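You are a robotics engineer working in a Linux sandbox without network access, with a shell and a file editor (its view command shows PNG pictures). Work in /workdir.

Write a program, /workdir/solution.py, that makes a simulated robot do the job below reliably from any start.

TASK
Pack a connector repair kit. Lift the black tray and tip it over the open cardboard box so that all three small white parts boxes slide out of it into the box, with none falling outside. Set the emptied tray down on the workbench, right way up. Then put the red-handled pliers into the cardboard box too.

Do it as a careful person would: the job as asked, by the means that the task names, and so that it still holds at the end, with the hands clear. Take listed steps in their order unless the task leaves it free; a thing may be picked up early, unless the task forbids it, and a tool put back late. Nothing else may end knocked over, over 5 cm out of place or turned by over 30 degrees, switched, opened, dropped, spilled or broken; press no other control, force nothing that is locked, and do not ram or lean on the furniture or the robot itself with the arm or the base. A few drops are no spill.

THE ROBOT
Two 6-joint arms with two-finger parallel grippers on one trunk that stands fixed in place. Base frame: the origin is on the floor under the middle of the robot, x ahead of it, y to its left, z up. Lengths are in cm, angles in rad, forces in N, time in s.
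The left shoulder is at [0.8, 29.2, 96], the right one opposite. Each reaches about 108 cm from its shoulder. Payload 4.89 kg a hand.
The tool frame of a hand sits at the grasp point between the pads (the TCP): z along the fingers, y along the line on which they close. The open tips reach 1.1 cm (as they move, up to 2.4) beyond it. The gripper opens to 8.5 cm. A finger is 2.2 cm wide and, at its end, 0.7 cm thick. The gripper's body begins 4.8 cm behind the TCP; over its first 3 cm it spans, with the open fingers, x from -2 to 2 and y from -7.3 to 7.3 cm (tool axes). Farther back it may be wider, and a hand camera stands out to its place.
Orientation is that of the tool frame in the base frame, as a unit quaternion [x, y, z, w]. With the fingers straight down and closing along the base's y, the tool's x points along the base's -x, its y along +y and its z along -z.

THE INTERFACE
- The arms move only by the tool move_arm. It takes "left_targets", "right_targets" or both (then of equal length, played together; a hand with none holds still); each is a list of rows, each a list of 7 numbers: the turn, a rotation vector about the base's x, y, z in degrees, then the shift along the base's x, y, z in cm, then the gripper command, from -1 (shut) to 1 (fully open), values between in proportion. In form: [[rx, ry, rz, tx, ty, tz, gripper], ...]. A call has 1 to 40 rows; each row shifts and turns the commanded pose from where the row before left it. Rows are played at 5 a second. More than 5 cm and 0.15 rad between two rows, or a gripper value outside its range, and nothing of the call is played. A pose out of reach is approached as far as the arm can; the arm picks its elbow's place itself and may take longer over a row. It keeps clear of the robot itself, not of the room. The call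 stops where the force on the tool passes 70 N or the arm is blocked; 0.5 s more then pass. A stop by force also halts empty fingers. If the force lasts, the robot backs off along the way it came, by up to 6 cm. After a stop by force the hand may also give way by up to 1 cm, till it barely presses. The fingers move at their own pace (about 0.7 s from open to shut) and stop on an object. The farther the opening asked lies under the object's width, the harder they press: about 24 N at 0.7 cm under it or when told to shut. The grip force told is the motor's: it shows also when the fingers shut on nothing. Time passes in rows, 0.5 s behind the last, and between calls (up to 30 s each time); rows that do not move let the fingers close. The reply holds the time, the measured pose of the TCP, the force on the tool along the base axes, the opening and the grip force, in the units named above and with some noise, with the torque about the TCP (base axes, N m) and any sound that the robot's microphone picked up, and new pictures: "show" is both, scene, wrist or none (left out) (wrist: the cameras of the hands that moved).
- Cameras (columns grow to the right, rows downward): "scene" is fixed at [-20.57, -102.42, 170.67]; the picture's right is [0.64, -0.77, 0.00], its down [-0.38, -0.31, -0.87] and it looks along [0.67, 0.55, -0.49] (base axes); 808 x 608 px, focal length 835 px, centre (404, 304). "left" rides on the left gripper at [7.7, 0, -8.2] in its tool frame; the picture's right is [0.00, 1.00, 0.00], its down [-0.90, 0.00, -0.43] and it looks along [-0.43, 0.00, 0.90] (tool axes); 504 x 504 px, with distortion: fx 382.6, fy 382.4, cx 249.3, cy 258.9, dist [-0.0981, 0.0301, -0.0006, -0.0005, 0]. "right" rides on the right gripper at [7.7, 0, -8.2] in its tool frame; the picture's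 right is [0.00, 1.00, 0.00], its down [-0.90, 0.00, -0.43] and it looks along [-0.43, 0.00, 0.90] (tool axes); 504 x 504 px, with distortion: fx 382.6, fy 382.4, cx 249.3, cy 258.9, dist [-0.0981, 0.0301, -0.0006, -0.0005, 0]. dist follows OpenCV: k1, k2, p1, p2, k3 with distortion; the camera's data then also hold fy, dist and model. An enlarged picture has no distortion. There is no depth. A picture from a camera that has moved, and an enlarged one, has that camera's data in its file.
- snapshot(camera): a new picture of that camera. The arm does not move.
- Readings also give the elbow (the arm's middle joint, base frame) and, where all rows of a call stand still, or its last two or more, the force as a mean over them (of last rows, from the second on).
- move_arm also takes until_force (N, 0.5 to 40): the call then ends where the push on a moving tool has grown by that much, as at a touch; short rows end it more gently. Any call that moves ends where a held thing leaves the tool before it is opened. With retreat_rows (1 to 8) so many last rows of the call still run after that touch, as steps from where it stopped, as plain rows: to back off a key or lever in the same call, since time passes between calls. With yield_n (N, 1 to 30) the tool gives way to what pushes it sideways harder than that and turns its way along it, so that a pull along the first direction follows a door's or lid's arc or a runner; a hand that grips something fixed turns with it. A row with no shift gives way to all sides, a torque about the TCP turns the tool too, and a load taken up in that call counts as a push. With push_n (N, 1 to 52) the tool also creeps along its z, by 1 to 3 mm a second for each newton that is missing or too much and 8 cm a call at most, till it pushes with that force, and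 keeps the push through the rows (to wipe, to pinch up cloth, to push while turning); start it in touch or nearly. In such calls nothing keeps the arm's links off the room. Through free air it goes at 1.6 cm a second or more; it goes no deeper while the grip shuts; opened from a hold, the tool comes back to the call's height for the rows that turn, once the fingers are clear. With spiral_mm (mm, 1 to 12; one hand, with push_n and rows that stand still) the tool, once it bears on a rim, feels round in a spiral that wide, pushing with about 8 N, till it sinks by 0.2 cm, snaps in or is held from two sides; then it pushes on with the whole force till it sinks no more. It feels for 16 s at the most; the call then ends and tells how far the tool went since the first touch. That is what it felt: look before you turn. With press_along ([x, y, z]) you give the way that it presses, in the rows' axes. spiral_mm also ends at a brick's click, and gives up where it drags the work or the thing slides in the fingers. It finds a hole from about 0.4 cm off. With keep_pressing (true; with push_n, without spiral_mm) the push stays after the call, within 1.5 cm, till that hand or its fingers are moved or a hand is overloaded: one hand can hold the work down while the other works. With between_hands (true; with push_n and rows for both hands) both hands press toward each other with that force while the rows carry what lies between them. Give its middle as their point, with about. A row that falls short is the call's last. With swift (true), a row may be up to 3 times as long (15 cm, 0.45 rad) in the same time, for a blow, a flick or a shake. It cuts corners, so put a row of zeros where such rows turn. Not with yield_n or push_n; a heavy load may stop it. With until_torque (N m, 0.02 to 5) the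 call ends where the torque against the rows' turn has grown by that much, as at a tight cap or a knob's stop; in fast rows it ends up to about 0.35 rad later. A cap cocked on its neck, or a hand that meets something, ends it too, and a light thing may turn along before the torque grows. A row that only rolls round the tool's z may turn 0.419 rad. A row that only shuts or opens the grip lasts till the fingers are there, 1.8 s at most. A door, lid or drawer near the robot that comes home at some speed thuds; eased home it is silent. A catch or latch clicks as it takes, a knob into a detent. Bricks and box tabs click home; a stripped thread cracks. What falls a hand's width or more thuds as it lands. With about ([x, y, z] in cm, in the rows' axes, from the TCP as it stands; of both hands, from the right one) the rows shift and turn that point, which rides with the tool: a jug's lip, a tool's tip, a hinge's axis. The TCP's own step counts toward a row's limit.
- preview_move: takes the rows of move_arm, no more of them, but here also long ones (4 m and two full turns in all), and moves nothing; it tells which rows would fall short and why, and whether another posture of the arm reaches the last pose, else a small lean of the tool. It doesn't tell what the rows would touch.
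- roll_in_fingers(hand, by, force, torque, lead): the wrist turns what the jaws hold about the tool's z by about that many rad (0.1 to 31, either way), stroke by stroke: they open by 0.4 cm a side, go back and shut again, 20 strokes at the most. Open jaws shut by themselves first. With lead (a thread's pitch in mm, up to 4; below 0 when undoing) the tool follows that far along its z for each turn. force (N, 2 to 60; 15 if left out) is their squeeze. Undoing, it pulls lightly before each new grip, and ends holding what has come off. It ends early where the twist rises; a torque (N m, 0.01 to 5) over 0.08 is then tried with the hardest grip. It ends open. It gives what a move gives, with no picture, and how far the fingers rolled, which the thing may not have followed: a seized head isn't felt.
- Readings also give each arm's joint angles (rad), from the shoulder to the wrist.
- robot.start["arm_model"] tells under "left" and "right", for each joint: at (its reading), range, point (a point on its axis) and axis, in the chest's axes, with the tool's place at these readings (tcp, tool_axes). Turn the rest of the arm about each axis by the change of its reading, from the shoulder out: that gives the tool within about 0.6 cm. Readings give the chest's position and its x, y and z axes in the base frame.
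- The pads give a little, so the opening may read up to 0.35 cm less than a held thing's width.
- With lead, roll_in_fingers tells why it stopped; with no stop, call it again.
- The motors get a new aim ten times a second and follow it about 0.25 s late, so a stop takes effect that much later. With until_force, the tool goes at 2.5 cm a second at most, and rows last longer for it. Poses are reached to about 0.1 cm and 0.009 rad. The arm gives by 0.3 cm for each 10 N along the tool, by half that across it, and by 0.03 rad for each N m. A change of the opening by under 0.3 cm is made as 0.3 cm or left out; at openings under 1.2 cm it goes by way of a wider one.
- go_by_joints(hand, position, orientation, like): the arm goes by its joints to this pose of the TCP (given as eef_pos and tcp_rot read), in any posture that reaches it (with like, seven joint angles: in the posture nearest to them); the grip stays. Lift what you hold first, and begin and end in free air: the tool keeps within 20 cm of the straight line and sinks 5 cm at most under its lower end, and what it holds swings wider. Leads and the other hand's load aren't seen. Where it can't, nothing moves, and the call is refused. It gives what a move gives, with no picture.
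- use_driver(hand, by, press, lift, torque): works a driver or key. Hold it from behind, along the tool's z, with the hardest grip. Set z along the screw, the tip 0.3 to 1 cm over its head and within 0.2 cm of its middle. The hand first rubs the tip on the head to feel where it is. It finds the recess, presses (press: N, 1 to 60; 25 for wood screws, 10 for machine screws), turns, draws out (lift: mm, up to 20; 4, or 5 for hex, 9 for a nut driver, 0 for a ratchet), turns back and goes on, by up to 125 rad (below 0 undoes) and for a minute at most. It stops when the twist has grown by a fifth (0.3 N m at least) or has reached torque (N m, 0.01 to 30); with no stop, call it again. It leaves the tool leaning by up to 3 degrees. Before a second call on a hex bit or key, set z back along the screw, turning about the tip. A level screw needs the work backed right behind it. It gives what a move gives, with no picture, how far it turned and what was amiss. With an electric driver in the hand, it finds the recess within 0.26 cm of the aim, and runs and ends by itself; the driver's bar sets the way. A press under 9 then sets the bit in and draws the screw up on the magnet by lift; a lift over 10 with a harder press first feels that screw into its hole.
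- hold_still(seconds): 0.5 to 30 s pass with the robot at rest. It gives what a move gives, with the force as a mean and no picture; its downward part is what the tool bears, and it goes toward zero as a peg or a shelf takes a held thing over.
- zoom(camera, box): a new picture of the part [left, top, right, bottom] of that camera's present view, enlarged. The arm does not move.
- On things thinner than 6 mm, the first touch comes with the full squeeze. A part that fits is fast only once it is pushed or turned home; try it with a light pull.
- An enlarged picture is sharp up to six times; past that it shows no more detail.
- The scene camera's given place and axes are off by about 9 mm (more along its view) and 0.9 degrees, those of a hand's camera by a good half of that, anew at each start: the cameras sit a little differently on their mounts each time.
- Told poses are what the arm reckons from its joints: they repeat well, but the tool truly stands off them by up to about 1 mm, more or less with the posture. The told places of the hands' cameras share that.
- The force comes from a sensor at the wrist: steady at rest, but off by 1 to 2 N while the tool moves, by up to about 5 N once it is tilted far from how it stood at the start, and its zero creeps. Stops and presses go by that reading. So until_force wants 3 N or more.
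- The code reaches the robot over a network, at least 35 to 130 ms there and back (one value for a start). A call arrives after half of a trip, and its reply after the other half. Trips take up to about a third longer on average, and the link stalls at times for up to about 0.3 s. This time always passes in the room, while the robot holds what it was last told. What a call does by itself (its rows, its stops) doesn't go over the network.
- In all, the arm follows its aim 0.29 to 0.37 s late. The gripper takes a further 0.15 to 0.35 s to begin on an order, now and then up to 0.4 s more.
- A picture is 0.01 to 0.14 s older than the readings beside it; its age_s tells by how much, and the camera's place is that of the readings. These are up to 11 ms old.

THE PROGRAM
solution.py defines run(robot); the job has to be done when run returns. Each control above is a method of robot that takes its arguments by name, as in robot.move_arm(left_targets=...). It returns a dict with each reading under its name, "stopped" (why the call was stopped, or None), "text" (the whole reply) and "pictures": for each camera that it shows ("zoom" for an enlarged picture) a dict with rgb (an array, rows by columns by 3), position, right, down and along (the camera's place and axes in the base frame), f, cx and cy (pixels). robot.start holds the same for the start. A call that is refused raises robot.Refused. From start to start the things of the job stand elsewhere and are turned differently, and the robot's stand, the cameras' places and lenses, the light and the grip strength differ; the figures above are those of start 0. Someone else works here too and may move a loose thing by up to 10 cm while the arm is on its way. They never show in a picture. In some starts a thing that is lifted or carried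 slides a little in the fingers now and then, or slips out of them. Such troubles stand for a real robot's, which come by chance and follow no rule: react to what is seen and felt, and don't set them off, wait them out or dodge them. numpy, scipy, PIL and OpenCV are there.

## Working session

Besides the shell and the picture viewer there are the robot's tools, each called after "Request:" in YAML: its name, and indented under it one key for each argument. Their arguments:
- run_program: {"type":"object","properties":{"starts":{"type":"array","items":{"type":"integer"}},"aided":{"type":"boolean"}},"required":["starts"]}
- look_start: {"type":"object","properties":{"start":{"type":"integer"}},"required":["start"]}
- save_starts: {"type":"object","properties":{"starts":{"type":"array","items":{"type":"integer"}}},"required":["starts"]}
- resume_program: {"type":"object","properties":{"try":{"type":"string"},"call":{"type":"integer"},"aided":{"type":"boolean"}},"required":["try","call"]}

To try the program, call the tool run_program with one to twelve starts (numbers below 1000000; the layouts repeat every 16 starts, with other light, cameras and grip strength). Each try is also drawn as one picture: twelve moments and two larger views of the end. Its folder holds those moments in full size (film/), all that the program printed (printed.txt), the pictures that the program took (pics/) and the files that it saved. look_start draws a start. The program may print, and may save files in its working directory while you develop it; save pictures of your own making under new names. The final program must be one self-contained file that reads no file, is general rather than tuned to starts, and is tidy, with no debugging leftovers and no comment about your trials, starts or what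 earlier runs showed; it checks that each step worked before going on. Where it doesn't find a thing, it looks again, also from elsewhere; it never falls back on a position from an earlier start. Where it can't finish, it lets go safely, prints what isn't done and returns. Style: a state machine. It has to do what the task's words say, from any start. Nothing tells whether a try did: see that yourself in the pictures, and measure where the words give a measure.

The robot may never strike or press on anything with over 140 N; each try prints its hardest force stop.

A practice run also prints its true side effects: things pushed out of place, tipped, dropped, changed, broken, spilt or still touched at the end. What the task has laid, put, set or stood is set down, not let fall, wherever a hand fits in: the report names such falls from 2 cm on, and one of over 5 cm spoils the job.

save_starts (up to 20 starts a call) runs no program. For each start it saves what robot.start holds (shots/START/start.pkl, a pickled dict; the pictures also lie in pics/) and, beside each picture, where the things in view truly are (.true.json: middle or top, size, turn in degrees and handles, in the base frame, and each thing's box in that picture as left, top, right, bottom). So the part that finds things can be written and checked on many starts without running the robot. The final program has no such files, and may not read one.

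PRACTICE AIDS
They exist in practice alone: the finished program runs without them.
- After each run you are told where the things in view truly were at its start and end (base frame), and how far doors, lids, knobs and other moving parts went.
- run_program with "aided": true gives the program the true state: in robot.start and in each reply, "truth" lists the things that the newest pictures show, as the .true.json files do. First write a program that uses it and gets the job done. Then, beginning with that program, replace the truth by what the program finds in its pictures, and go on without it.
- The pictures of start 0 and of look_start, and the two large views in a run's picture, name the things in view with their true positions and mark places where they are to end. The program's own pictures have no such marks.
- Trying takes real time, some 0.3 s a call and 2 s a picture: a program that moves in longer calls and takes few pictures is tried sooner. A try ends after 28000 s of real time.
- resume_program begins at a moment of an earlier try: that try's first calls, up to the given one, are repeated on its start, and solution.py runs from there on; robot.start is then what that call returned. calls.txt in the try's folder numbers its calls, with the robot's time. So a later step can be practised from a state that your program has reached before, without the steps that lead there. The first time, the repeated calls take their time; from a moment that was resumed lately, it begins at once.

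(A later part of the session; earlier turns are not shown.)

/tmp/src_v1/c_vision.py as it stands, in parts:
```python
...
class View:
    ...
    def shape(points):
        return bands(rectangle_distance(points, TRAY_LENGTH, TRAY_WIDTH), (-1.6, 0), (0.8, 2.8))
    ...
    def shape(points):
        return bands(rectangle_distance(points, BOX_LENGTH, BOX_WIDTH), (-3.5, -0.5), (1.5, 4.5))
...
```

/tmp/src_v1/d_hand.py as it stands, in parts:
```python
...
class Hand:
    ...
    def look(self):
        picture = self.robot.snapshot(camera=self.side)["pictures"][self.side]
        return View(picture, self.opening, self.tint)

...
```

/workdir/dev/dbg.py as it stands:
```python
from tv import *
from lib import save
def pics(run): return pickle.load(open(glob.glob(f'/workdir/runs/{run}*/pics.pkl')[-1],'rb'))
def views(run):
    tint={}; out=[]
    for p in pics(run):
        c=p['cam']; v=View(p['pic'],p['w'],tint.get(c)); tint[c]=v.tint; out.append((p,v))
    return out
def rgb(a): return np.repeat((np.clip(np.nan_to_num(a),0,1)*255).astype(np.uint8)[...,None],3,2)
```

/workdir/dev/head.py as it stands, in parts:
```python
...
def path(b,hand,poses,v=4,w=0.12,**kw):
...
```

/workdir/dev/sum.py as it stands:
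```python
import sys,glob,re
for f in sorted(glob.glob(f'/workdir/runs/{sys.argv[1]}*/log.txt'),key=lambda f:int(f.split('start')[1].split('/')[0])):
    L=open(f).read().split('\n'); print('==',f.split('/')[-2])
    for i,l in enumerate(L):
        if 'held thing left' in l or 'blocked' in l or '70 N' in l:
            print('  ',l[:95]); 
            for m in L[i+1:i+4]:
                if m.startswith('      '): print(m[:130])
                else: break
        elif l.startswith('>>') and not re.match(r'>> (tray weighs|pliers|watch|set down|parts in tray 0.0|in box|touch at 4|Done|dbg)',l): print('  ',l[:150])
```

Request:
run_program:
  starts: [8,9,10,11,12,13,14,15,16,17,18,19]
  aided: true

```text
start 8: the program ran to its end; ended at 121 s after 65 calls; force stops 0; side effects: none; picture: runs/012_start8/film.png
truly, at the start (base frame, cm): black tray middle [77.0, 30.0, 76.5], turned -90.0 degrees; open cardboard box middle [78.7, -5.2, 83.0], turned -90.0 degrees; parts box middle [77.0, 36.5, 77.1], turned 0.0 degrees; parts box middle [77.0, 30.0, 77.1], turned 0.0 degrees; parts box middle [77.0, 23.5, 77.1], turned 0.0 degrees; workbench top [77.5, -27.0, 75.0], turned -90.0 degrees; pliers middle [80.6, -49.1, 75.8], turned 159.0 degrees
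truly, at the end (base frame, cm): black tray middle [76.8, 30.1, 76.5], turned -91.0 degrees; open cardboard box middle [78.6, -5.2, 83.0], turned -90.0 degrees; parts box middle [75.0, 1.6, 77.3], turned 180.0 degrees; parts box middle [76.3, -5.7, 77.3], turned 174.0 degrees; parts box middle [77.0, -12.2, 77.3], turned -172.0 degrees; workbench top [77.5, -27.0, 75.0], turned -90.0 degrees; pliers middle [76.7, -5.8, 79.9], turned 102.0 degrees
truly, parts that move: water spray bottle trigger turns from 0 (shut) to 20 (open) degrees: -0 at the start, -0 to -0 on the way, -0 at the end; ferrule polisher power switch turns from 0 (shut) to 48 (open) degrees: -0 at the start, -0 to -0 on the way, -0 at the end; temperature controller heat dial turns from 0 (shut) to 240 (open) degrees: 80 at the start, 80 to 80 on the way, 80 at the end; ferrule polisher start button slides from 0 (shut) to 3 (open) mm: -0 at the start, -0 to -0 on the way, -0 at the end; temperature controller heater switch turns from 0 (shut) to 48 (open) degrees: -0 at the start, -0 to -0 on the way, -0 at the end; temperature controller power switch turns from 0 (shut) to 48 (open) degrees: -0 at the start, -0 to -0 on the way, -0 at the end; ferrule polisher time dial turns from 0 (shut) to 160 (open) degrees: 0 at the start, 0 to 0 on the way, 0 at the end; polisher platen turns from 0 (shut) to 360 (open) degrees: -0 at the start, -0 to -0 on the way, -0 at the end

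start 9: the program ran to its end; ended at 123 s after 65 calls; force stops 0; side effects: none; picture: runs/012_start9/film.png
truly, at the start (base frame, cm): black tray middle [77.0, 30.0, 76.5], turned -90.0 degrees; open cardboard box middle [78.7, -5.2, 83.0], turned -90.0 degrees; parts box middle [77.0, 36.5, 77.1], turned 0.0 degrees; parts box middle [77.0, 30.0, 77.1], turned 0.0 degrees; parts box middle [77.0, 23.5, 77.1], turned 0.0 degrees; workbench top [77.5, -27.0, 75.0], turned -90.0 degrees; pliers middle [79.7, -45.6, 75.8], turned -111.0 degrees
truly, at the end (base frame, cm): black tray middle [77.0, 30.0, 76.5], turned -91.0 degrees; open cardboard box middle [78.8, -5.3, 83.0], turned -90.0 degrees; parts box middle [74.9, 1.9, 77.3], turned 178.0 degrees; parts box middle [76.3, -5.1, 77.3], turned -176.0 degrees; parts box middle [77.0, -10.9, 77.3], turned -174.0 degrees; workbench top [77.5, -27.0, 75.0], turned -90.0 degrees; pliers middle [75.5, -4.5, 79.9], turned -78.0 degrees
truly, parts that move: water spray bottle trigger turns from 0 (shut) to 20 (open) degrees: -0 at the start, -0 to -0 on the way, -0 at the end; ferrule polisher power switch turns from 0 (shut) to 48 (open) degrees: -0 at the start, -0 to -0 on the way, -0 at the end; ferrule polisher start button slides from 0 (shut) to 3 (open) mm: -0 at the start, -0 to -0 on the way, -0 at the end; temperature controller heat dial turns from 0 (shut) to 240 (open) degrees: 80 at the start, 80 to 80 on the way, 80 at the end; temperature controller heater switch turns from 0 (shut) to 48 (open) degrees: -0 at the start, -0 to -0 on the way, -0 at the end; temperature controller power switch turns from 0 (shut) to 48 (open) degrees: -0 at the start, -0 to -0 on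 the way, -0 at the end; ferrule polisher time dial turns from 0 (shut) to 160 (open) degrees: 0 at the start, 0 to 0 on the way, 0 at the end; polisher platen turns from 0 (shut) to 360 (open) degrees: -0 at the start, -0 to -0 on the way, -0 at the end

start 10: the program ran to its end; ended at 165 s after 105 calls; force stops 0; side effects: none; picture: runs/012_start10/film.png
truly, at the start (base frame, cm): black tray middle [72.0, 30.0, 76.5], turned -90.0 degrees; open cardboard box middle [73.7, -5.2, 83.0], turned -90.0 degrees; parts box middle [72.0, 36.5, 77.1], turned 0.0 degrees; parts box middle [72.0, 30.0, 77.1], turned 0.0 degrees; parts box middle [72.0, 23.5, 77.1], turned 0.0 degrees; workbench top [72.5, -27.0, 75.0], turned -90.0 degrees; pliers middle [72.7, -30.9, 75.8], turned -4.0 degrees
truly, at the end (base frame, cm): black tray middle [71.6, 29.8, 76.5], turned -89.0 degrees; open cardboard box middle [73.6, -5.1, 83.0], turned -90.0 degrees; parts box middle [72.8, -2.0, 77.3], turned 177.0 degrees; parts box middle [80.5, -10.1, 77.3], turned -8.0 degrees; parts box middle [71.0, -15.0, 77.3], turned 178.0 degrees; workbench top [72.5, -27.0, 75.0], turned -90.0 degrees; pliers middle [74.9, -6.2, 79.7], turned -68.0 degrees
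truly, parts that move: water spray bottle trigger turns from 0 (shut) to 20 (open) degrees: -0 at the start, -0 to -0 on the way, -0 at the end; ferrule polisher power switch turns from 0 (shut) to 48 (open) degrees: -0 at the start, -0 to -0 on the way, -0 at the end; temperature controller heat dial turns from 0 (shut) to 240 (open) degrees: 80 at the start, 80 to 80 on the way, 80 at the end; ferrule polisher start button slides from 0 (shut) to 3 (open) mm: -0 at the start, -0 to -0 on the way, -0 at the end; temperature controller heater switch turns from 0 (shut) to 48 (open) degrees: -0 at the start, -0 to -0 on the way, -0 at the end; temperature controller power switch turns from 0 (shut) to 48 (open) degrees: -0 at the start, -0 to -0 on the way, -0 at the end; ferrule polisher time dial turns from 0 (shut) to 160 (open) degrees: 0 at the start, 0 to 0 on the way, 0 at the end; polisher platen turns from 0 (shut) to 360 (open) degrees: -0 at the start, -0 to -0 on the way, -0 at the end

start 11: the program ran to its end; ended at 97 s after 54 calls; force stops 0; side effects: none; picture: runs/012_start11/film.png
truly, at the start (base frame, cm): black tray middle [82.0, 25.0, 76.5], turned -90.0 degrees; open cardboard box middle [83.7, -10.2, 83.0], turned -90.0 degrees; parts box middle [82.0, 31.5, 77.1], turned 0.0 degrees; parts box middle [82.0, 25.0, 77.1], turned 0.0 degrees; parts box middle [82.0, 18.5, 77.1], turned 0.0 degrees; workbench top [82.5, -32.0, 75.0], turned -90.0 degrees; pliers middle [75.5, -33.4, 75.8], turned -28.0 degrees
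truly, at the end (base frame, cm): black tray middle [81.5, 24.9, 76.5], turned -90.0 degrees; open cardboard box middle [83.9, -10.2, 83.0], turned -90.0 degrees; parts box middle [81.4, -5.6, 77.3], turned 178.0 degrees; parts box middle [83.0, -11.2, 77.3], turned 178.0 degrees; parts box middle [81.4, -17.4, 77.3], turned -179.0 degrees; workbench top [82.5, -32.0, 75.0], turned -90.0 degrees; pliers middle [78.8, -36.9, 75.8], turned 19.0 degrees
truly, parts that move: water spray bottle trigger turns from 0 (shut) to 20 (open) degrees: -0 at the start, -0 to -0 on the way, -0 at the end; ferrule polisher power switch turns from 0 (shut) to 48 (open) degrees: -0 at the start, -0 to -0 on the way, -0 at the end; ferrule polisher start button slides from 0 (shut) to 3 (open) mm: -0 at the start, -0 to -0 on the way, -0 at the end; temperature controller heat dial turns from 0 (shut) to 240 (open) degrees: 80 at the start, 80 to 80 on the way, 80 at the end; temperature controller heater switch turns from 0 (shut) to 48 (open) degrees: -0 at the start, -0 to -0 on the way, -0 at the end; temperature controller power switch turns from 0 (shut) to 48 (open) degrees: -0 at the start, -0 to -0 on the way, -0 at the end; ferrule polisher time dial turns from 0 (shut) to 160 (open) degrees: 0 at the start, 0 to 0 on the way, 0 at the end; ultrasonic bath power switch turns from 0 (shut) to 48 (open) degrees: -0 at the start, -0 to -0 on the way, -0 at the end

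start 12: the program ran to its end; ended at 103 s after 54 calls; force stops 0; side effects: none; picture: runs/012_start12/film.png
truly, at the start (base frame, cm): black tray middle [82.0, 25.0, 76.5], turned -90.0 degrees; open cardboard box middle [83.7, -10.2, 83.0], turned -90.0 degrees; parts box middle [82.0, 31.5, 77.1], turned 0.0 degrees; parts box middle [82.0, 25.0, 77.1], turned 0.0 degrees; parts box middle [82.0, 18.5, 77.1], turned 0.0 degrees; workbench top [82.5, -32.0, 75.0], turned -90.0 degrees; pliers middle [83.8, -61.8, 75.8], turned 171.0 degrees
truly, at the end (base frame, cm): black tray middle [81.8, 25.0, 76.5], turned -90.0 degrees; open cardboard box middle [82.6, -10.1, 83.0], turned -89.0 degrees; parts box middle [80.0, -3.7, 77.3], turned -180.0 degrees; parts box middle [80.5, -11.0, 77.3], turned -179.0 degrees; parts box middle [79.4, -17.5, 77.3], turned -177.0 degrees; workbench top [82.5, -32.0, 75.0], turned -90.0 degrees; pliers middle [82.3, -54.7, 75.8], turned -158.0 degrees
truly, parts that move: water spray bottle trigger turns from 0 (shut) to 20 (open) degrees: -0 at the start, -0 to -0 on the way, -0 at the end; ferrule polisher power switch turns from 0 (shut) to 48 (open) degrees: -0 at the start, -0 to -0 on the way, -0 at the end; ferrule polisher start button slides from 0 (shut) to 3 (open) mm: -0 at the start, -0 to -0 on the way, -0 at the end; temperature controller heat dial turns from 0 (shut) to 240 (open) degrees: 80 at the start, 80 to 80 on the way, 80 at the end; temperature controller heater switch turns from 0 (shut) to 48 (open) degrees: -0 at the start, -0 to -0 on the way, -0 at the end; temperature controller power switch turns from 0 (shut) to 48 (open) degrees: -0 at the start, -0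 to -0 on the way, -0 at the end; ferrule polisher time dial turns from 0 (shut) to 160 (open) degrees: 0 at the start, 0 to 0 on the way, 0 at the end; polisher platen turns from 0 (shut) to 360 (open) degrees: -0 at the start, -0 to -0 on the way, -0 at the end

start 13: the program ran to its end; ended at 136 s after 71 calls; force stops 0; side effects: none; picture: runs/012_start13/film.png
truly, at the start (base frame, cm): black tray middle [72.0, 35.0, 76.5], turned -90.0 degrees; open cardboard box middle [73.7, -0.2, 83.0], turned -90.0 degrees; parts box middle [72.0, 41.5, 77.1], turned 0.0 degrees; parts box middle [72.0, 35.0, 77.1], turned 0.0 degrees; parts box middle [72.0, 28.5, 77.1], turned 0.0 degrees; workbench top [72.5, -22.0, 75.0], turned -90.0 degrees; pliers middle [80.9, -46.5, 75.8], turned 98.0 degrees
truly, at the end (base frame, cm): black tray middle [71.3, 34.9, 76.5], turned -90.0 degrees; open cardboard box middle [73.8, -0.2, 83.0], turned -90.0 degrees; parts box middle [72.2, 6.4, 77.3], turned -173.0 degrees; parts box middle [70.1, -0.8, 77.3], turned 178.0 degrees; parts box middle [71.5, -6.9, 77.3], turned -180.0 degrees; workbench top [72.5, -22.0, 75.0], turned -90.0 degrees; pliers middle [72.1, -1.7, 79.9], turned 91.0 degrees
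truly, parts that move: water spray bottle trigger turns from 0 (shut) to 20 (open) degrees: -0 at the start, -0 to -0 on the way, -0 at the end; ferrule polisher power switch turns from 0 (shut) to 48 (open) degrees: -0 at the start, -0 to -0 on the way, -0 at the end; temperature controller heat dial turns from 0 (shut) to 240 (open) degrees: 80 at the start, 80 to 80 on the way, 80 at the end; ferrule polisher start button slides from 0 (shut) to 3 (open) mm: -0 at the start, -0 to -0 on the way, -0 at the end; temperature controller heater switch turns from 0 (shut) to 48 (open) degrees: -0 at the start, -0 to -0 on the way, -0 at the end; temperature controller power switch turns from 0 (shut) to 48 (open) degrees: -0 at the start, -0 to -0 on the way, -0 at the end; ferrule polisher time dial turns from 0 (shut) to 160 (open) degrees: 0 at the start, 0 to 0 on the way, 0 at the end; polisher platen turns from 0 (shut) to 360 (open) degrees: -0 at the start, -0 to -0 on the way, -0 at the end

start 14: the program ran to its end; ended at 126 s after 65 calls; force stops 0; side effects: none; picture: runs/012_start14/film.png
truly, at the start (base frame, cm): black tray middle [72.0, 30.0, 76.5], turned -90.0 degrees; open cardboard box middle [73.7, -5.2, 83.0], turned -90.0 degrees; parts box middle [72.0, 36.5, 77.1], turned 0.0 degrees; parts box middle [72.0, 30.0, 77.1], turned 0.0 degrees; parts box middle [72.0, 23.5, 77.1], turned 0.0 degrees; workbench top [72.5, -27.0, 75.0], turned -90.0 degrees; pliers middle [67.7, -55.4, 75.8], turned -58.0 degrees
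truly, at the end (base frame, cm): black tray middle [71.7, 29.8, 76.5], turned -89.0 degrees; open cardboard box middle [73.7, -5.3, 83.0], turned -90.0 degrees; parts box middle [73.2, -0.9, 77.3], turned 175.0 degrees; parts box middle [73.8, -7.7, 77.3], turned -172.0 degrees; parts box middle [73.2, -13.7, 77.3], turned -176.0 degrees; workbench top [72.5, -27.0, 75.0], turned -90.0 degrees; pliers middle [73.2, -6.1, 79.9], turned -88.0 degrees
truly, parts that move: water spray bottle trigger turns from 0 (shut) to 20 (open) degrees: -0 at the start, -0 to -0 on the way, -0 at the end; ferrule polisher power switch turns from 0 (shut) to 48 (open) degrees: -0 at the start, -0 to -0 on the way, -0 at the end; ferrule polisher start button slides from 0 (shut) to 3 (open) mm: -0 at the start, -0 to -0 on the way, -0 at the end; temperature controller heat dial turns from 0 (shut) to 240 (open) degrees: 80 at the start, 80 to 80 on the way, 80 at the end; temperature controller heater switch turns from 0 (shut) to 48 (open) degrees: -0 at the start, -0 to -0 on the way, -0 at the end; temperature controller power switch turns from 0 (shut) to 48 (open) degrees: -0 at the start, -0 to -0 on the way, -0 at the end; ferrule polisher time dial turns from 0 (shut) to 160 (open) degrees: 0 at the start, 0 to 0 on the way, 0 at the end; polisher platen turns from 0 (shut) to 360 (open) degrees: -0 at the start, -0 to -0 on the way, -0 at the end

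start 15: the program ran to its end; ended at 123 s after 65 calls; force stops 0; side effects: none; picture: runs/012_start15/film.png
truly, at the start (base frame, cm): black tray middle [72.0, 30.0, 76.5], turned -90.0 degrees; open cardboard box middle [73.7, -5.2, 83.0], turned -90.0 degrees; parts box middle [72.0, 36.5, 77.1], turned 0.0 degrees; parts box middle [72.0, 30.0, 77.1], turned 0.0 degrees; parts box middle [72.0, 23.5, 77.1], turned 0.0 degrees; workbench top [72.5, -27.0, 75.0], turned -90.0 degrees; pliers middle [70.3, -31.0, 75.8], turned 117.0 degrees
truly, at the end (base frame, cm): black tray middle [71.6, 30.1, 76.5], turned -89.0 degrees; open cardboard box middle [73.8, -5.1, 83.0], turned -90.0 degrees; parts box middle [72.8, -0.7, 77.3], turned -170.0 degrees; parts box middle [73.5, -7.1, 77.3], turned -171.0 degrees; parts box middle [73.5, -13.3, 77.3], turned -174.0 degrees; workbench top [72.5, -27.0, 75.0], turned -90.0 degrees; pliers middle [75.4, -5.6, 79.9], turned 91.0 degrees
truly, parts that move: water spray bottle trigger turns from 0 (shut) to 20 (open) degrees: -0 at the start, -0 to -0 on the way, -0 at the end; ferrule polisher power switch turns from 0 (shut) to 48 (open) degrees: -0 at the start, -0 to -0 on the way, -0 at the end; ferrule polisher start button slides from 0 (shut) to 3 (open) mm: -0 at the start, -0 to -0 on the way, -0 at the end; temperature controller heat dial turns from 0 (shut) to 240 (open) degrees: 80 at the start, 80 to 80 on the way, 80 at the end; temperature controller heater switch turns from 0 (shut) to 48 (open) degrees: -0 at the start, -0 to -0 on the way, -0 at the end; temperature controller power switch turns from 0 (shut) to 48 (open) degrees: -0 at the start, -0 to -0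 on the way, -0 at the end; ferrule polisher time dial turns from 0 (shut) to 160 (open) degrees: 0 at the start, 0 to 0 on the way, 0 at the end; ultrasonic bath power switch turns from 0 (shut) to 48 (open) degrees: -0 at the start, -0 to -0 on the way, -0 at the end

start 16: the program ran to its end; ended at 123 s after 65 calls; force stops 0; side effects: none; picture: runs/012_start16/film.png
truly, at the start (base frame, cm): black tray middle [77.0, 30.0, 76.5], turned -90.0 degrees; open cardboard box middle [78.7, -5.2, 83.0], turned -90.0 degrees; parts box middle [77.0, 36.5, 77.1], turned 0.0 degrees; parts box middle [77.0, 30.0, 77.1], turned 0.0 degrees; parts box middle [77.0, 23.5, 77.1], turned 0.0 degrees; workbench top [77.5, -27.0, 75.0], turned -90.0 degrees; pliers middle [82.4, -56.9, 75.8], turned -135.0 degrees
truly, at the end (base frame, cm): black tray middle [77.2, 29.9, 76.5], turned -90.0 degrees; open cardboard box middle [78.8, -5.2, 83.0], turned -90.0 degrees; parts box middle [76.3, 1.8, 77.3], turned 175.0 degrees; parts box middle [74.8, -4.6, 77.3], turned -177.0 degrees; parts box middle [74.9, -11.6, 77.3], turned 175.0 degrees; workbench top [77.5, -27.0, 75.0], turned -90.0 degrees; pliers middle [76.0, -4.0, 79.9], turned -102.0 degrees
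truly, parts that move: water spray bottle trigger turns from 0 (shut) to 20 (open) degrees: -0 at the start, -0 to -0 on the way, -0 at the end; ferrule polisher power switch turns from 0 (shut) to 48 (open) degrees: -0 at the start, -0 to -0 on the way, -0 at the end; ferrule polisher start button slides from 0 (shut) to 3 (open) mm: -0 at the start, -0 to -0 on the way, -0 at the end; temperature controller heat dial turns from 0 (shut) to 240 (open) degrees: 80 at the start, 80 to 80 on the way, 80 at the end; temperature controller heater switch turns from 0 (shut) to 48 (open) degrees: -0 at the start, -0 to -0 on the way, -0 at the end; temperature controller power switch turns from 0 (shut) to 48 (open) degrees: -0 at the start, -0 to -0 on the way, -0 at the end; ferrule polisher time dial turns from 0 (shut) to 160 (open) degrees: 0 at the start, 0 to 0 on the way, 0 at the end; polisher platen turns from 0 (shut) to 360 (open) degrees: -0 at the start, -0 to -0 on the way, -0 at the end

start 17: the program ran to its end; ended at 168 s after 87 calls; force stops 0; side effects: none; picture: runs/012_start17/film.png
truly, at the start (base frame, cm): black tray middle [82.0, 30.0, 76.5], turned -90.0 degrees; open cardboard box middle [83.7, -5.2, 83.0], turned -90.0 degrees; parts box middle [82.0, 36.5, 77.1], turned 0.0 degrees; parts box middle [82.0, 30.0, 77.1], turned 0.0 degrees; parts box middle [82.0, 23.5, 77.1], turned 0.0 degrees; workbench top [82.5, -27.0, 75.0], turned -90.0 degrees; pliers middle [81.9, -31.7, 75.8], turned 74.0 degrees
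truly, at the end (base frame, cm): black tray middle [81.8, 30.1, 76.5], turned -88.0 degrees; open cardboard box middle [83.7, -5.1, 83.0], turned -90.0 degrees; parts box middle [82.8, -1.0, 77.3], turned 178.0 degrees; parts box middle [82.8, -6.7, 77.3], turned -180.0 degrees; parts box middle [83.1, -12.8, 77.3], turned -172.0 degrees; workbench top [82.5, -27.0, 75.0], turned -90.0 degrees; pliers middle [83.7, -5.1, 79.9], turned 103.0 degrees
truly, parts that move: water spray bottle trigger turns from 0 (shut) to 20 (open) degrees: -0 at the start, -0 to -0 on the way, -0 at the end; ferrule polisher power switch turns from 0 (shut) to 48 (open) degrees: -0 at the start, -0 to -0 on the way, -0 at the end; ferrule polisher start button slides from 0 (shut) to 3 (open) mm: -0 at the start, -0 to -0 on the way, -0 at the end; temperature controller heat dial turns from 0 (shut) to 240 (open) degrees: 80 at the start, 80 to 80 on the way, 80 at the end; temperature controller heater switch turns from 0 (shut) to 48 (open) degrees: -0 at the start, -0 to -0 on the way, -0 at the end; temperature controller power switch turns from 0 (shut) to 48 (open) degrees: -0 at the start, -0 to -0 on the way, -0 at the end; ferrule polisher time dial turns from 0 (shut) to 160 (open) degrees: 0 at the start, 0 to 0 on the way, 0 at the end; ultrasonic bath power switch turns from 0 (shut) to 48 (open) degrees: -0 at the start, -0 to -0 on the way, -0 at the end

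start 18: the program ran to its end; ended at 100 s after 52 calls; force stops 0; side effects: none; picture: runs/012_start18/film.png
truly, at the start (base frame, cm): black tray middle [77.0, 25.0, 76.5], turned -90.0 degrees; open cardboard box middle [78.7, -10.2, 83.0], turned -90.0 degrees; parts box middle [77.0, 31.5, 77.1], turned 0.0 degrees; parts box middle [77.0, 25.0, 77.1], turned 0.0 degrees; parts box middle [77.0, 18.5, 77.1], turned 0.0 degrees; workbench top [77.5, -32.0, 75.0], turned -90.0 degrees; pliers middle [81.4, -54.5, 75.8], turned 65.0 degrees
truly, at the end (base frame, cm): black tray middle [76.6, 24.9, 76.5], turned -89.0 degrees; open cardboard box middle [79.0, -10.2, 83.0], turned -90.0 degrees; parts box middle [77.1, -4.4, 77.3], turned -174.0 degrees; parts box middle [77.6, -10.7, 77.3], turned -174.0 degrees; parts box middle [78.0, -17.2, 77.3], turned -175.0 degrees; workbench top [77.5, -32.0, 75.0], turned -90.0 degrees; pliers middle [75.6, -59.0, 75.8], turned 1.0 degrees
truly, parts that move: water spray bottle trigger turns from 0 (shut) to 20 (open) degrees: -0 at the start, -0 to -0 on the way, -0 at the end; ferrule polisher power switch turns from 0 (shut) to 48 (open) degrees: -0 at the start, -0 to -0 on the way, -0 at the end; temperature controller heat dial turns from 0 (shut) to 240 (open) degrees: 80 at the start, 80 to 80 on the way, 80 at the end; ferrule polisher start button slides from 0 (shut) to 3 (open) mm: -0 at the start, -0 to -0 on the way, -0 at the end; temperature controller heater switch turns from 0 (shut) to 48 (open) degrees: -0 at the start, -0 to -0 on the way, -0 at the end; temperature controller power switch turns from 0 (shut) to 48 (open) degrees: -0 at the start, -0 to -0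 on the way, -0 at the end; ferrule polisher time dial turns from 0 (shut) to 160 (open) degrees: 0 at the start, 0 to 0 on the way, 0 at the end; polisher platen turns from 0 (shut) to 360 (open) degrees: -0 at the start, -0 to -0 on the way, -0 at the end

start 19: the program ran to its end; ended at 169 s after 93 calls; force stops 0; side effects: none; picture: runs/012_start19/film.png
truly, at the start (base frame, cm): black tray middle [77.0, 30.0, 76.5], turned -90.0 degrees; open cardboard box middle [78.7, -5.2, 83.0], turned -90.0 degrees; parts box middle [77.0, 36.5, 77.1], turned 0.0 degrees; parts box middle [77.0, 30.0, 77.1], turned 0.0 degrees; parts box middle [77.0, 23.5, 77.1], turned 0.0 degrees; workbench top [77.5, -27.0, 75.0], turned -90.0 degrees; pliers middle [68.0, -52.0, 75.8], turned 114.0 degrees
truly, at the end (base frame, cm): black tray middle [84.2, 29.2, 76.7], turned -87.0 degrees; open cardboard box middle [78.4, -5.1, 83.0], turned -91.0 degrees; parts box middle [73.6, 4.9, 77.3], turned -173.0 degrees; parts box middle [74.5, -3.6, 77.3], turned 171.0 degrees; parts box middle [75.8, -13.7, 77.3], turned -165.0 degrees; workbench top [77.5, -27.0, 75.0], turned -90.0 degrees; pliers middle [76.9, -7.6, 79.9], turned 102.0 degrees
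truly, parts that move: water spray bottle trigger turns from 0 (shut) to 20 (open) degrees: -0 at the start, -0 to -0 on the way, -0 at the end; ferrule polisher power switch turns from 0 (shut) to 48 (open) degrees: -0 at the start, -0 to -0 on the way, -0 at the end; ferrule polisher start button slides from 0 (shut) to 3 (open) mm: -0 at the start, -0 to -0 on the way, -0 at the end; temperature controller heat dial turns from 0 (shut) to 240 (open) degrees: 80 at the start, 80 to 80 on the way, 80 at the end; temperature controller heater switch turns from 0 (shut) to 48 (open) degrees: -0 at the start, -0 to -0 on the way, -0 at the end; temperature controller power switch turns from 0 (shut) to 48 (open) degrees: -0 at the start, -0 to -0 on the way, -0 at the end; ferrule polisher time dial turns from 0 (shut) to 160 (open) degrees: 0 at the start, 0 to 0 on the way, 0 at the end; polisher platen turns from 0 (shut) to 360 (open) degrees: -0 at the start, -0 to -0 on the way, -0 at the end
```

```bash
cd /workdir; python3 dev/sum.py 012
```

```text
== 012_start8
== 012_start9
== 012_start10
   >> survey: cardboard box not found
   >> survey: cardboard box not found
   >> survey: cardboard box not found
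   >> survey: cardboard box not found
   >> touch at 3.970000000000013
== 012_start11
   >> grip_pliers: the pliers are no longer where they were seen
   >> Not done: pliers not found ['the parts boxes are not all in the cardboard box', 'the emptied tray is not set down', 'the pliers are not in the card
== 012_start12
   >> grip_pliers: the pliers are no longer where they were seen
   >> Not done: pliers not found ['the parts boxes are not all in the cardboard box', 'the emptied tray is not set down', 'the pliers are not in the card
== 012_start13
== 012_start14
== 012_start15
== 012_start16
== 012_start17
   29 move<set_tray_down t=55.3 l [89.31, 31.12, 81.03] F[0.2, 0.3, 0.4] T[-0.04, 0.0, 0.0] w0.0 S
      black tray ([81.9, 30.1, 76.5], -89.0, 0)
   >> set_tray_down: the left hand lost what it held
== 012_start18
   >> grip_pliers: the pliers are no longer where they were seen
   >> Not done: pliers not found ['the parts boxes are not all in the cardboard box', 'the emptied tray is not set down', 'the pliers are not in the card
== 012_start19
   21 move<tip_tray t=32.2 l [84.3, 29.07, 98.1] F[-0.1, -0.2, -0.2] T[0.03, -0.01, -0.01] w0.0 ST
      black tray ([84.4, 29.3, 76.7], -87.0, 2)
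      parts [([81.5, 36.2, 77.3], 2), ([81.8, 30.0, 77.3], 2), ([81.8, 23.7, 77.3], 2)]
   >> tip_tray: the left hand lost what it held
   64 move<lay_pliers t=117.9 r [66.88, -51.88, 89.72] F[0.0, -0.3, -0.4] T[0.03, -0.01, 0.0] w0.0
      pliers ([67.7, -51.4, 75.8], 107.0, 1)
   >> lay_pliers: the right hand lost what it held
```

```bash
cd /workdir/runs; cut -c1-130 012_start11/log.txt | sed -n '/^38/,$p'; echo; cut -c1-150 012_start10/log.txt | grep -v "^[0-9]* look" | sed -n '1,14p;/tray weighs/,/set down/p'; cd ../dev;  cat > /tmp/d.py <<'E'
import sys; sys.path.insert(0,'/workdir/dev')
from dbg import *
out=[]
for run,ns in (('012_start11',(43,46,48)),('012_start10',(6,8,10))):
  row=[]
  for p,v in views(run):
    if p['n'] in ns:
        row.append(np.hstack([p['pic']['rgb'],rgb((v.red if '11' in run else v.brown)*v.usable)]))
  out.append(np.hstack(row))
w=min(o.shape[1] for o in out)
cv2.imwrite('/tmp/m.png',cv2.resize(np.vstack([o[:,:w] for o in out])[...,::-1],None,fx=0.6,fy=0.6,interpolation=cv2.INTER_AREA))
E
python3 /tmp/d.py
```

```text
38 move<travel<look_from<watch_box<check_tray t=76.5 l [75.78, 15.63, 126.79] F[0.7, -0.9, 1.3] T[0.23, 0.12, -0.01] w8.48 
39 look<look_from<watch_box<check_tray 
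40 move<travel<look_from<search<grip_pliers t=78.7 r [76.53, -32.96, 105.5] F[0.5, 1.0, -0.2] T[-0.14, 0.09, 0.0] w8.53 
41 look<look_from<search<grip_pliers 
42 move<travel<grip_pliers t=82.3 r [76.52, -33.09, 81.98] F[0.2, 0.3, -0.1] T[-0.06, 0.05, 0.01] w8.53 
      pliers ([78.8, -36.9, 75.8], 19.0, 1)
43 look<grip_pliers 
>> grip_pliers: the pliers are no longer where they were seen
44 move<look_from<search<grip_pliers t=84.6 r [76.47, -33.1, 104.02] F[0.1, 0.6, -0.4] T[-0.08, 0.03, -0.02] w8.53 
45 move<travel<look_from<search<grip_pliers t=86.5 r [76.57, -32.96, 105.48] F[1.1, 0.7, 0.0] T[-0.1, 0.16, -0.02] w8.53 
46 look<look_from<search<grip_pliers 
47 move<travel<look_from<search<grip_pliers t=88.8 r [68.44, -32.97, 120.35] F[1.4, -0.5, -1.3] T[0.08, 0.19, -0.01] w8.53 
48 look<look_from<search<grip_pliers 
49 move<travel<look_from<search<grip_pliers t=90.4 r [64.81, -31.94, 125.07] F[1.1, 0.9, -0.4] T[-0.13, 0.15, -0.05] w8.53 
50 look<look_from<search<grip_pliers 
51 move<travel<look_from<search<grip_pliers t=93.0 r [64.76, -10.05, 124.93] F[1.1, 0.0, -0.4] T[0.0, 0.15, -0.03] w8.53 
52 look<look_from<search<grip_pliers 
53 move<travel<look_from<search<grip_pliers t=96.7 r [64.92, -55.98, 125.06] F[0.4, 0.9, 0.0] T[-0.12, 0.08, -0.03] w8.53 
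54 look<look_from<search<grip_pliers 
>> Not done: pliers not found ['the parts boxes are not all in the cardboard box', 'the emptied tray is not set down', 'the pliers

1 move<travel<look_from<rest<survey t=2.8 l [62.91, 31.49, 125.01] F[0.4, -0.3, 0.2] T[0.06, 0.08, -0.02] w8.53 
      black tray ([72.0, 30.0, 76.5], -90.0, 0)
      open cardboard box ([73.7, -5.2, 83.0], -90.0, 0)
      pliers ([72.7, -30.9, 75.8], -4.0, 1)
      parts [([72.0, 36.5, 77.1], 0), ([72.0, 30.0, 77.1], 0), ([72.0, 23.5, 77.1], 0)]
3 move<travel<look_from<rest<survey t=4.6 r [62.8, -31.5, 125.0] F[-0.7, 0.2, 0.5] T[-0.04, -0.1, 0.0] w8.53 
5 move<travel<look_from<look_into_box<survey t=7.4 r [73.3, -10.32, 119.47] F[-0.8, 0.1, 0.2] T[-0.02, -0.11, -0.01] w8.53 
7 move<travel<look_from<look_into_box<survey t=9.7 r [73.25, -30.42, 119.45] F[-0.5, 0.2, -0.3] T[-0.04, -0.08, -0.02] w8.53 
9 move<travel<look_from<look_into_box<survey t=12.7 r [70.05, 3.33, 119.38] F[-0.2, -0.6, 0.1] T[0.08, -0.03, 0.0] w8.53 
>> survey: cardboard box not found
11 move<travel<look_from<rest<survey t=14.0 l [62.82, 31.4, 125.05] F[-0.1, 0.2, 0.1] T[-0.04, 0.02, -0.03] w8.53 
13 move<travel<look_from<rest<survey t=17.1 r [62.86, -31.46, 125.03] F[0.1, 0.2, -0.1] T[-0.02, 0.0, 0.01] w8.53 
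15 move<travel<look_from<look_into_box<survey t=19.9 r [73.28, -10.35, 119.39] F[-0.4, -0.8, 0.0] T[0.11, -0.07, 0.0] w8.53 
17 move<travel<look_from<look_into_box<survey t=22.2 r [73.26, -30.45, 119.5] F[-0.5, 0.3, -0.1] T[-0.04, -0.05, -0.02] w8.53 
>> tray weighs 3.01
>> watch Fit(place=array([74.68281007, -5.19784464,  1.55855241]), support=np.float64(0.95), weakest=np.float64(0.8970588235294118), seen=np.float64(1
61 move<tip_tray t=83.0 l [79.26, -5.64, 108.46] F[-1.2, 0.1, -4.0] T[-0.04, -0.41, -0.05] w0.32 
      black tray ([74.7, -6.1, 102.5], -90.0, 41)
      parts [([71.6, 0.5, 100.7], 41), ([71.6, -6.0, 100.7], 41), ([71.7, -12.4, 100.7], 41)]
62 move<tip_tray t=86.5 l [77.2, -5.56, 116.52] F[-4.0, 1.5, -5.8] T[-0.04, -0.48, -0.23] w0.28 
      black tray ([78.5, -5.9, 109.1], -90.0, 88)
      parts [([77.7, 0.6, 105.7], 88), ([77.7, -5.9, 105.7], 88), ([77.8, -12.3, 105.6], 88)]
>> watch Fit(place=array([74.61055389, -5.3266939 ,  1.56313804]), support=np.float64(0.7818181818181819), weakest=np.float64(0.5223880597014925), see
64 move<tip_tray t=90.6 l [72.5, -5.74, 115.93] F[-4.3, 2.1, -5.2] T[0.02, -0.35, -0.3] w0.28  HEARD thud
      black tray ([76.3, -6.1, 109.5], -89.0, 108)
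      open cardboard box ([73.6, -5.1, 83.0], -90.0, 0)
      parts [([72.7, -2.0, 77.3], 180), ([80.2, -10.4, 79.5], 45), ([71.0, -15.0, 77.3], 180)]
65 move<tip_tray t=92.5 l [69.73, -5.71, 118.59] F[-4.7, 2.0, -5.2] T[0.09, -0.18, -0.25] w0.28 
      black tray ([74.7, -6.1, 113.0], -90.0, 120)
66 move<tip_tray t=97.2 l [79.31, -5.59, 108.47] F[-2.1, -0.1, -2.5] T[-0.02, -0.37, -0.02] w0.28 
      black tray ([74.7, -6.0, 102.5], -90.0, 41)
67 move<set_tray_down t=102.7 l [79.05, 30.33, 81.14] F[0.3, 0.1, 0.1] T[0.01, -0.04, -0.02] w0.28 
      black tray ([71.7, 29.8, 79.6], -89.0, 0)
68 feel<set_tray_down t=105.0 l [79.01, 30.41, 78.06] F[-0.5, -0.1, 1.6] T[-0.02, -0.07, -0.01] w0.28 STOP stopped in row 9 (left hand): the force on 
      black tray ([71.7, 29.8, 76.5], -89.0, 0)
>> set down at 0.0
```

View /tmp/m.png

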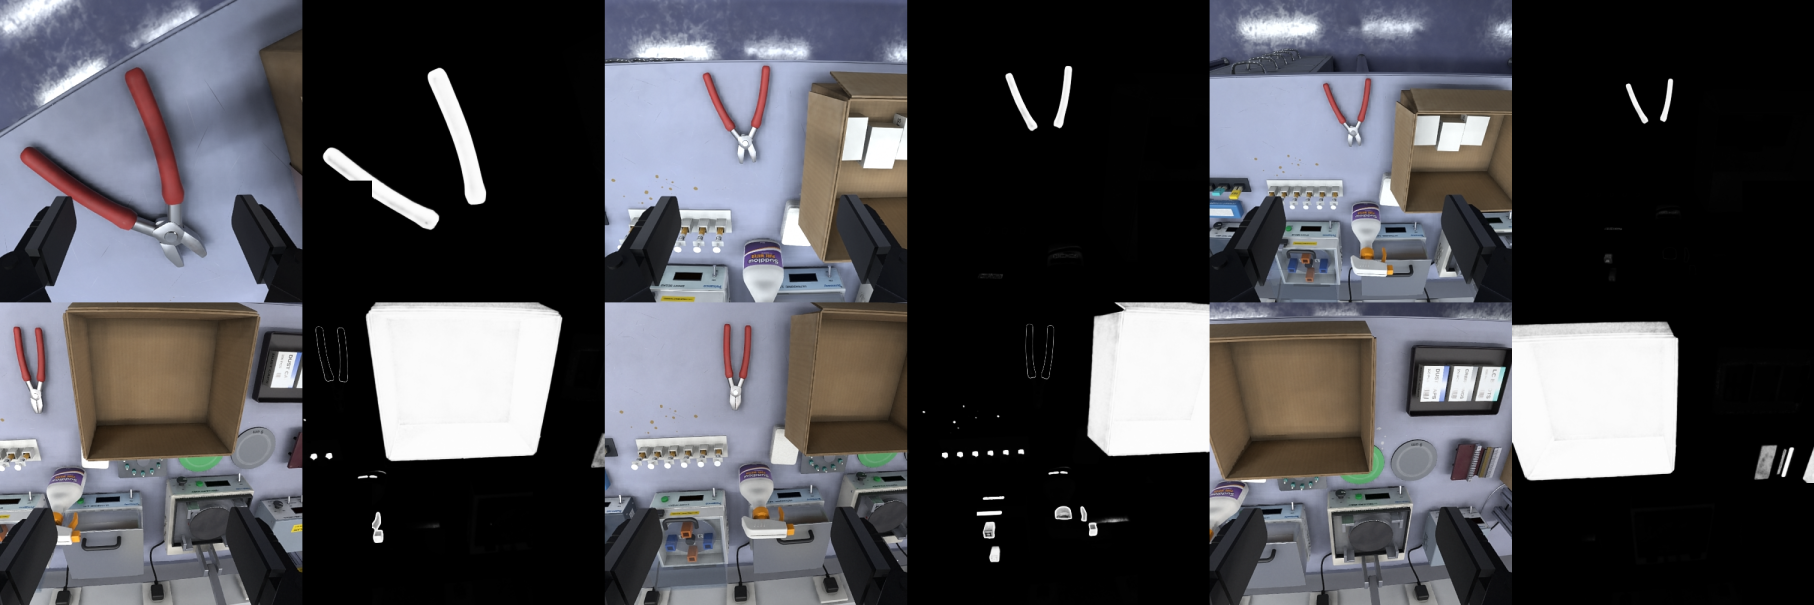

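```bash
cd /workdir
cd runs; cut -c1-150 012_start17/log.txt | grep -v "^[0-9]* look\|watch\|parts" | sed -n '/^15 /,/^31 /p'; for s in 012_start* 010_start*; do echo $s $(grep -A1 "^[0-9]* move<grip_tray.* 8[01]\.[0-9]*\] F" $s/log.txt | grep "black tray" | cut -d, -f3,5 | tr -d '])') "|" $(grep "set down at" $s/log.txt | cut -c15-21) "|" $(grep "touch at" $s/log.txt | cut -c12-17); done
```

```text
15 move<grip_tray t=20.7 l [89.35, 31.06, 82.54] F[0.2, -0.4, 0.4] T[0.06, 0.02, 0.01] w2.52 
16 feel<grip_tray t=23.7 l [89.3, 31.06, 77.76] F[-0.2, 0.0, 1.6] T[-0.02, 0.0, 0.03] w2.52 STOP stopped in row 12 (left hand): the force on the tool 
17 move<grip_tray t=24.7 l [89.27, 31.08, 78.04] F[-0.1, 0.0, 0.3] T[0.01, -0.02, 0.0] w2.52 
18 load<grip_tray t=25.8 l [89.27, 31.08, 78.04] F[0.01, -0.06, 0.36] T[0.01, 0.0, 0.0] w2.52 t=25.8 r [75.37, -30.64, 126.83] F[-1.15, 0.34, 0.55] T[
19 open_to<grip<grip_tray t=27.4 l [89.26, 31.09, 78.05] F[-0.3, 0.06, 0.41] T[0.04, -0.01, -0.09] w0.32 
      black tray ([81.9, 29.9, 76.5], -90.0, 0)
20 move<grip_tray t=28.8 l [89.29, 31.07, 81.02] F[0.1, -0.1, -2.5] T[0.09, -0.2, -0.02] w0.27 
      black tray ([81.9, 29.9, 79.4], -89.0, 1)
21 load<grip_tray t=29.9 l [89.29, 31.07, 81.03] F[0.14, -0.12, -2.49] T[0.09, -0.16, -0.02] w0.27 t=29.9 r [75.38, -30.63, 126.83] F[-1.19, 0.38, 0.5
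>> tray weighs 2.85
23 move<tip_tray t=35.4 l [88.94, -4.95, 108.47] F[0.2, -1.0, -2.0] T[0.17, -0.01, 0.19] w0.27 
      black tray ([84.9, -6.0, 101.8], -86.0, 41)
24 move<tip_tray t=39.1 l [86.88, -4.84, 116.53] F[-0.5, -1.4, -1.3] T[0.18, 0.31, 0.4] w0.27 
      black tray ([89.4, -6.0, 109.1], -84.0, 88)
26 move<tip_tray t=43.2 l [82.18, -4.93, 115.93] F[-0.9, -1.2, 0.4] T[0.14, 0.42, 0.43] w0.27  HEARD thud
      black tray ([87.1, -6.1, 109.8], -84.0, 108)
      open cardboard box ([83.6, -5.1, 83.0], -90.0, 0)
27 move<tip_tray t=45.3 l [79.4, -4.82, 118.68] F[-1.1, -0.7, 0.2] T[0.18, 0.4, 0.3] w0.27 
      black tray ([85.5, -6.0, 113.7], -84.0, 120)
28 move<tip_tray t=49.9 l [89.07, -4.88, 108.43] F[0.1, -1.3, -0.4] T[0.17, 0.06, 0.23] w0.27 
      black tray ([85.2, -6.1, 101.6], -86.0, 41)
29 move<set_tray_down t=55.3 l [89.31, 31.12, 81.03] F[0.2, 0.3, 0.4] T[-0.04, 0.0, 0.0] w0.0 STOP stopped in row 24 (left hand): the held thing left 
      black tray ([81.9, 30.1, 76.5], -89.0, 0)
>> set_tray_down: the left hand lost what it held
30 move<look_from<search<grip_tray t=57.4 l [88.82, 31.17, 104.03] F[-0.1, -0.2, 0.4] T[0.02, -0.01, 0.0] w0.0 
31 move<travel<look_from<search<grip_tray t=61.0 l [82.21, 30.9, 105.39] F[0.0, 0.0, 0.0] T[0.02, -0.01, 0.0] w8.52 
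012_start10 79.4, 1 | 0.0 | 3.970
012_start11 79.4, 1 | -0.150 |
012_start12 79.4, 1 | 0.2599 |
012_start13 79.4, 1 | 0.0 | 4.100
012_start14 79.4, 1 | -0.010 | 4.109
012_start15 79.4, 0 | 2.1200 | 4.149
012_start16 79.4, 1 | 0.0 | 4.069
012_start17 79.4, 1 79.5, 0 | 0.0100 | 4.099
012_start18 79.4, 1 | 0.9399 |
012_start19 79.5, 1 79.3, 1 | 0.25 | 4.219
012_start8 79.3, 1 | 0.0199 | 4.069
012_start9 79.3, 1 | 0.0099 | 4.120
010_start0 79.3, 1 | 0.0299 | 4.280
010_start2 79.4, 1 | 0.0100 | 4.049
010_start3 79.3, 1 | -0.010 | 4.090
010_start4 79.4, 1 | 0.0 | 4.060
010_start5 79.4, 1 | 0.0 | 5.509
010_start6 78.9, 1 79.3, 1 | -0.020 | 4.25
010_start7 79.4, 0 | |
010_start8 79.4, 1 | |
```

```bash
cd /workdir/runs; for s in 15 18; do cut -c1-170 012_start$s/log.txt | grep -v "^[0-9]* look\|watch\|parts\|cardboard" | sed -n '/^18 /,/^30 /p'; done
```

```text
18 move<grip_tray t=28.8 l [79.1, 31.2, 81.09] F[-0.6, -0.5, -2.1] T[0.11, -0.27, -0.02] w0.29 
      black tray ([71.7, 29.9, 79.4], -89.0, 0)
19 load<grip_tray t=29.8 l [79.11, 31.2, 81.11] F[-0.44, -0.18, -2.01] T[0.07, -0.26, -0.01] w0.29 t=29.8 r [66.15, -30.77, 126.8] F[0.22, -0.71, 1.0] T[0.05, 0.0, 0.01] 
>> tray weighs 2.26
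21 move<tip_tray t=35.4 l [79.76, -5.0, 108.56] F[-0.4, -0.5, -3.6] T[0.06, -0.25, 0.03] w0.29 
      black tray ([75.3, -6.2, 102.3], -89.0, 40)
22 move<tip_tray t=39.2 l [77.48, -4.96, 116.47] F[-1.2, 0.2, -3.4] T[-0.06, 0.02, -0.03] w0.29 
      black tray ([79.7, -6.1, 108.9], -83.0, 88)
24 move<tip_tray t=43.4 l [72.86, -4.96, 115.88] F[-0.8, 0.9, -1.9] T[-0.09, 0.16, -0.1] w0.29  HEARD thud
      black tray ([77.4, -6.2, 109.6], -84.0, 108)
25 move<tip_tray t=45.5 l [70.08, -4.97, 118.63] F[-0.7, 0.9, -2.8] T[-0.07, 0.1, -0.1] w0.29 
      black tray ([75.9, -6.2, 113.4], -84.0, 119)
26 move<tip_tray t=50.3 l [79.74, -4.97, 108.58] F[-0.7, -0.6, -0.9] T[0.03, -0.09, 0.05] w0.29 
      black tray ([75.7, -6.1, 101.9], -86.0, 41)
27 move<set_tray_down t=55.8 l [79.05, 31.22, 81.1] F[-0.1, -0.6, -0.5] T[0.11, -0.1, 0.02] w0.29 
      black tray ([71.6, 29.9, 78.5], -89.0, 7)
28 feel<set_tray_down t=57.2 l [79.04, 31.13, 80.25] F[0.2, -0.4, -1.3] T[0.08, -0.07, -0.01] w0.29 STOP stopped in row 4 (left hand): the force on the tool changed by as
      black tray ([71.6, 29.8, 77.7], -89.0, 6)
>> set down at 2.1200000000000045
29 open_to<set_tray_down t=58.9 l [78.97, 31.21, 80.24] F[0.08, -0.63, -0.38] T[0.1, 0.05, -0.01] w2.48 
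      black tray ([71.6, 30.1, 76.5], -89.0, 0)
30 move<set_tray_down t=60.4 l [78.97, 31.23, 86.27] F[-0.6, 0.2, 0.3] T[-0.01, -0.07, -0.01] w2.48 
18 move<grip_tray t=29.6 l [83.94, 25.57, 81.12] F[-0.4, 0.1, -3.1] T[0.04, -0.21, -0.01] w0.27 
      black tray ([76.6, 24.9, 79.4], -89.0, 1)
19 load<grip_tray t=30.6 l [83.95, 25.55, 81.13] F[-0.22, -0.11, -3.3] T[0.05, -0.2, 0.0] w0.27 t=30.6 r [70.42, -35.64, 126.83] F[-0.8, -0.83, 0.58] T[0.03, -0.07, -0.08
>> tray weighs 3.29
21 move<tip_tray t=36.4 l [83.9, -9.95, 108.54] F[-0.3, 1.9, -2.0] T[-0.16, -0.06, -0.21] w0.32 
      black tray ([80.0, -10.5, 101.7], -87.0, 41)
22 move<tip_tray t=39.9 l [81.88, -9.79, 116.46] F[-0.6, 3.5, 0.5] T[0.13, 0.55, -0.55] w0.27 
      black tray ([84.3, -10.4, 109.0], -86.0, 88)
24 move<tip_tray t=44.2 l [77.13, -9.85, 115.96] F[-0.8, 3.8, 2.6] T[0.31, 0.7, -0.57] w0.27  HEARD thud
      black tray ([81.8, -10.4, 109.7], -86.0, 107)
25 move<tip_tray t=46.4 l [74.35, -9.79, 118.59] F[-1.4, 2.9, 2.0] T[0.38, 0.65, -0.39] w0.27 
      black tray ([80.3, -10.4, 113.5], -86.0, 120)
26 move<tip_tray t=51.2 l [83.97, -9.88, 108.53] F[1.1, 2.4, 0.0] T[-0.21, 0.22, -0.22] w0.27 
      black tray ([80.0, -10.4, 101.7], -87.0, 40)
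27 move<set_tray_down t=56.7 l [84.0, 25.67, 81.19] F[-0.1, -0.4, -1.3] T[0.08, -0.08, 0.02] w0.27 
      black tray ([76.7, 25.0, 78.4], -89.0, 4)
28 feel<set_tray_down t=58.8 l [83.98, 25.66, 79.07] F[0.0, -0.5, 1.6] T[0.05, -0.04, -0.03] w0.27 STOP stopped in row 7 (left hand): the force on the tool changed by as 
      black tray ([76.6, 24.9, 76.5], -89.0, 0)
>> set down at 0.9399999999999977
29 open_to<set_tray_down t=60.3 l [83.98, 25.64, 79.07] F[0.08, 0.14, 0.67] T[0.01, 0.04, 0.0] w2.48 
30 move<set_tray_down t=61.9 l [83.93, 25.65, 85.06] F[0.5, -0.2, -0.1] T[0.03, 0.05, 0.0] w2.48 
```

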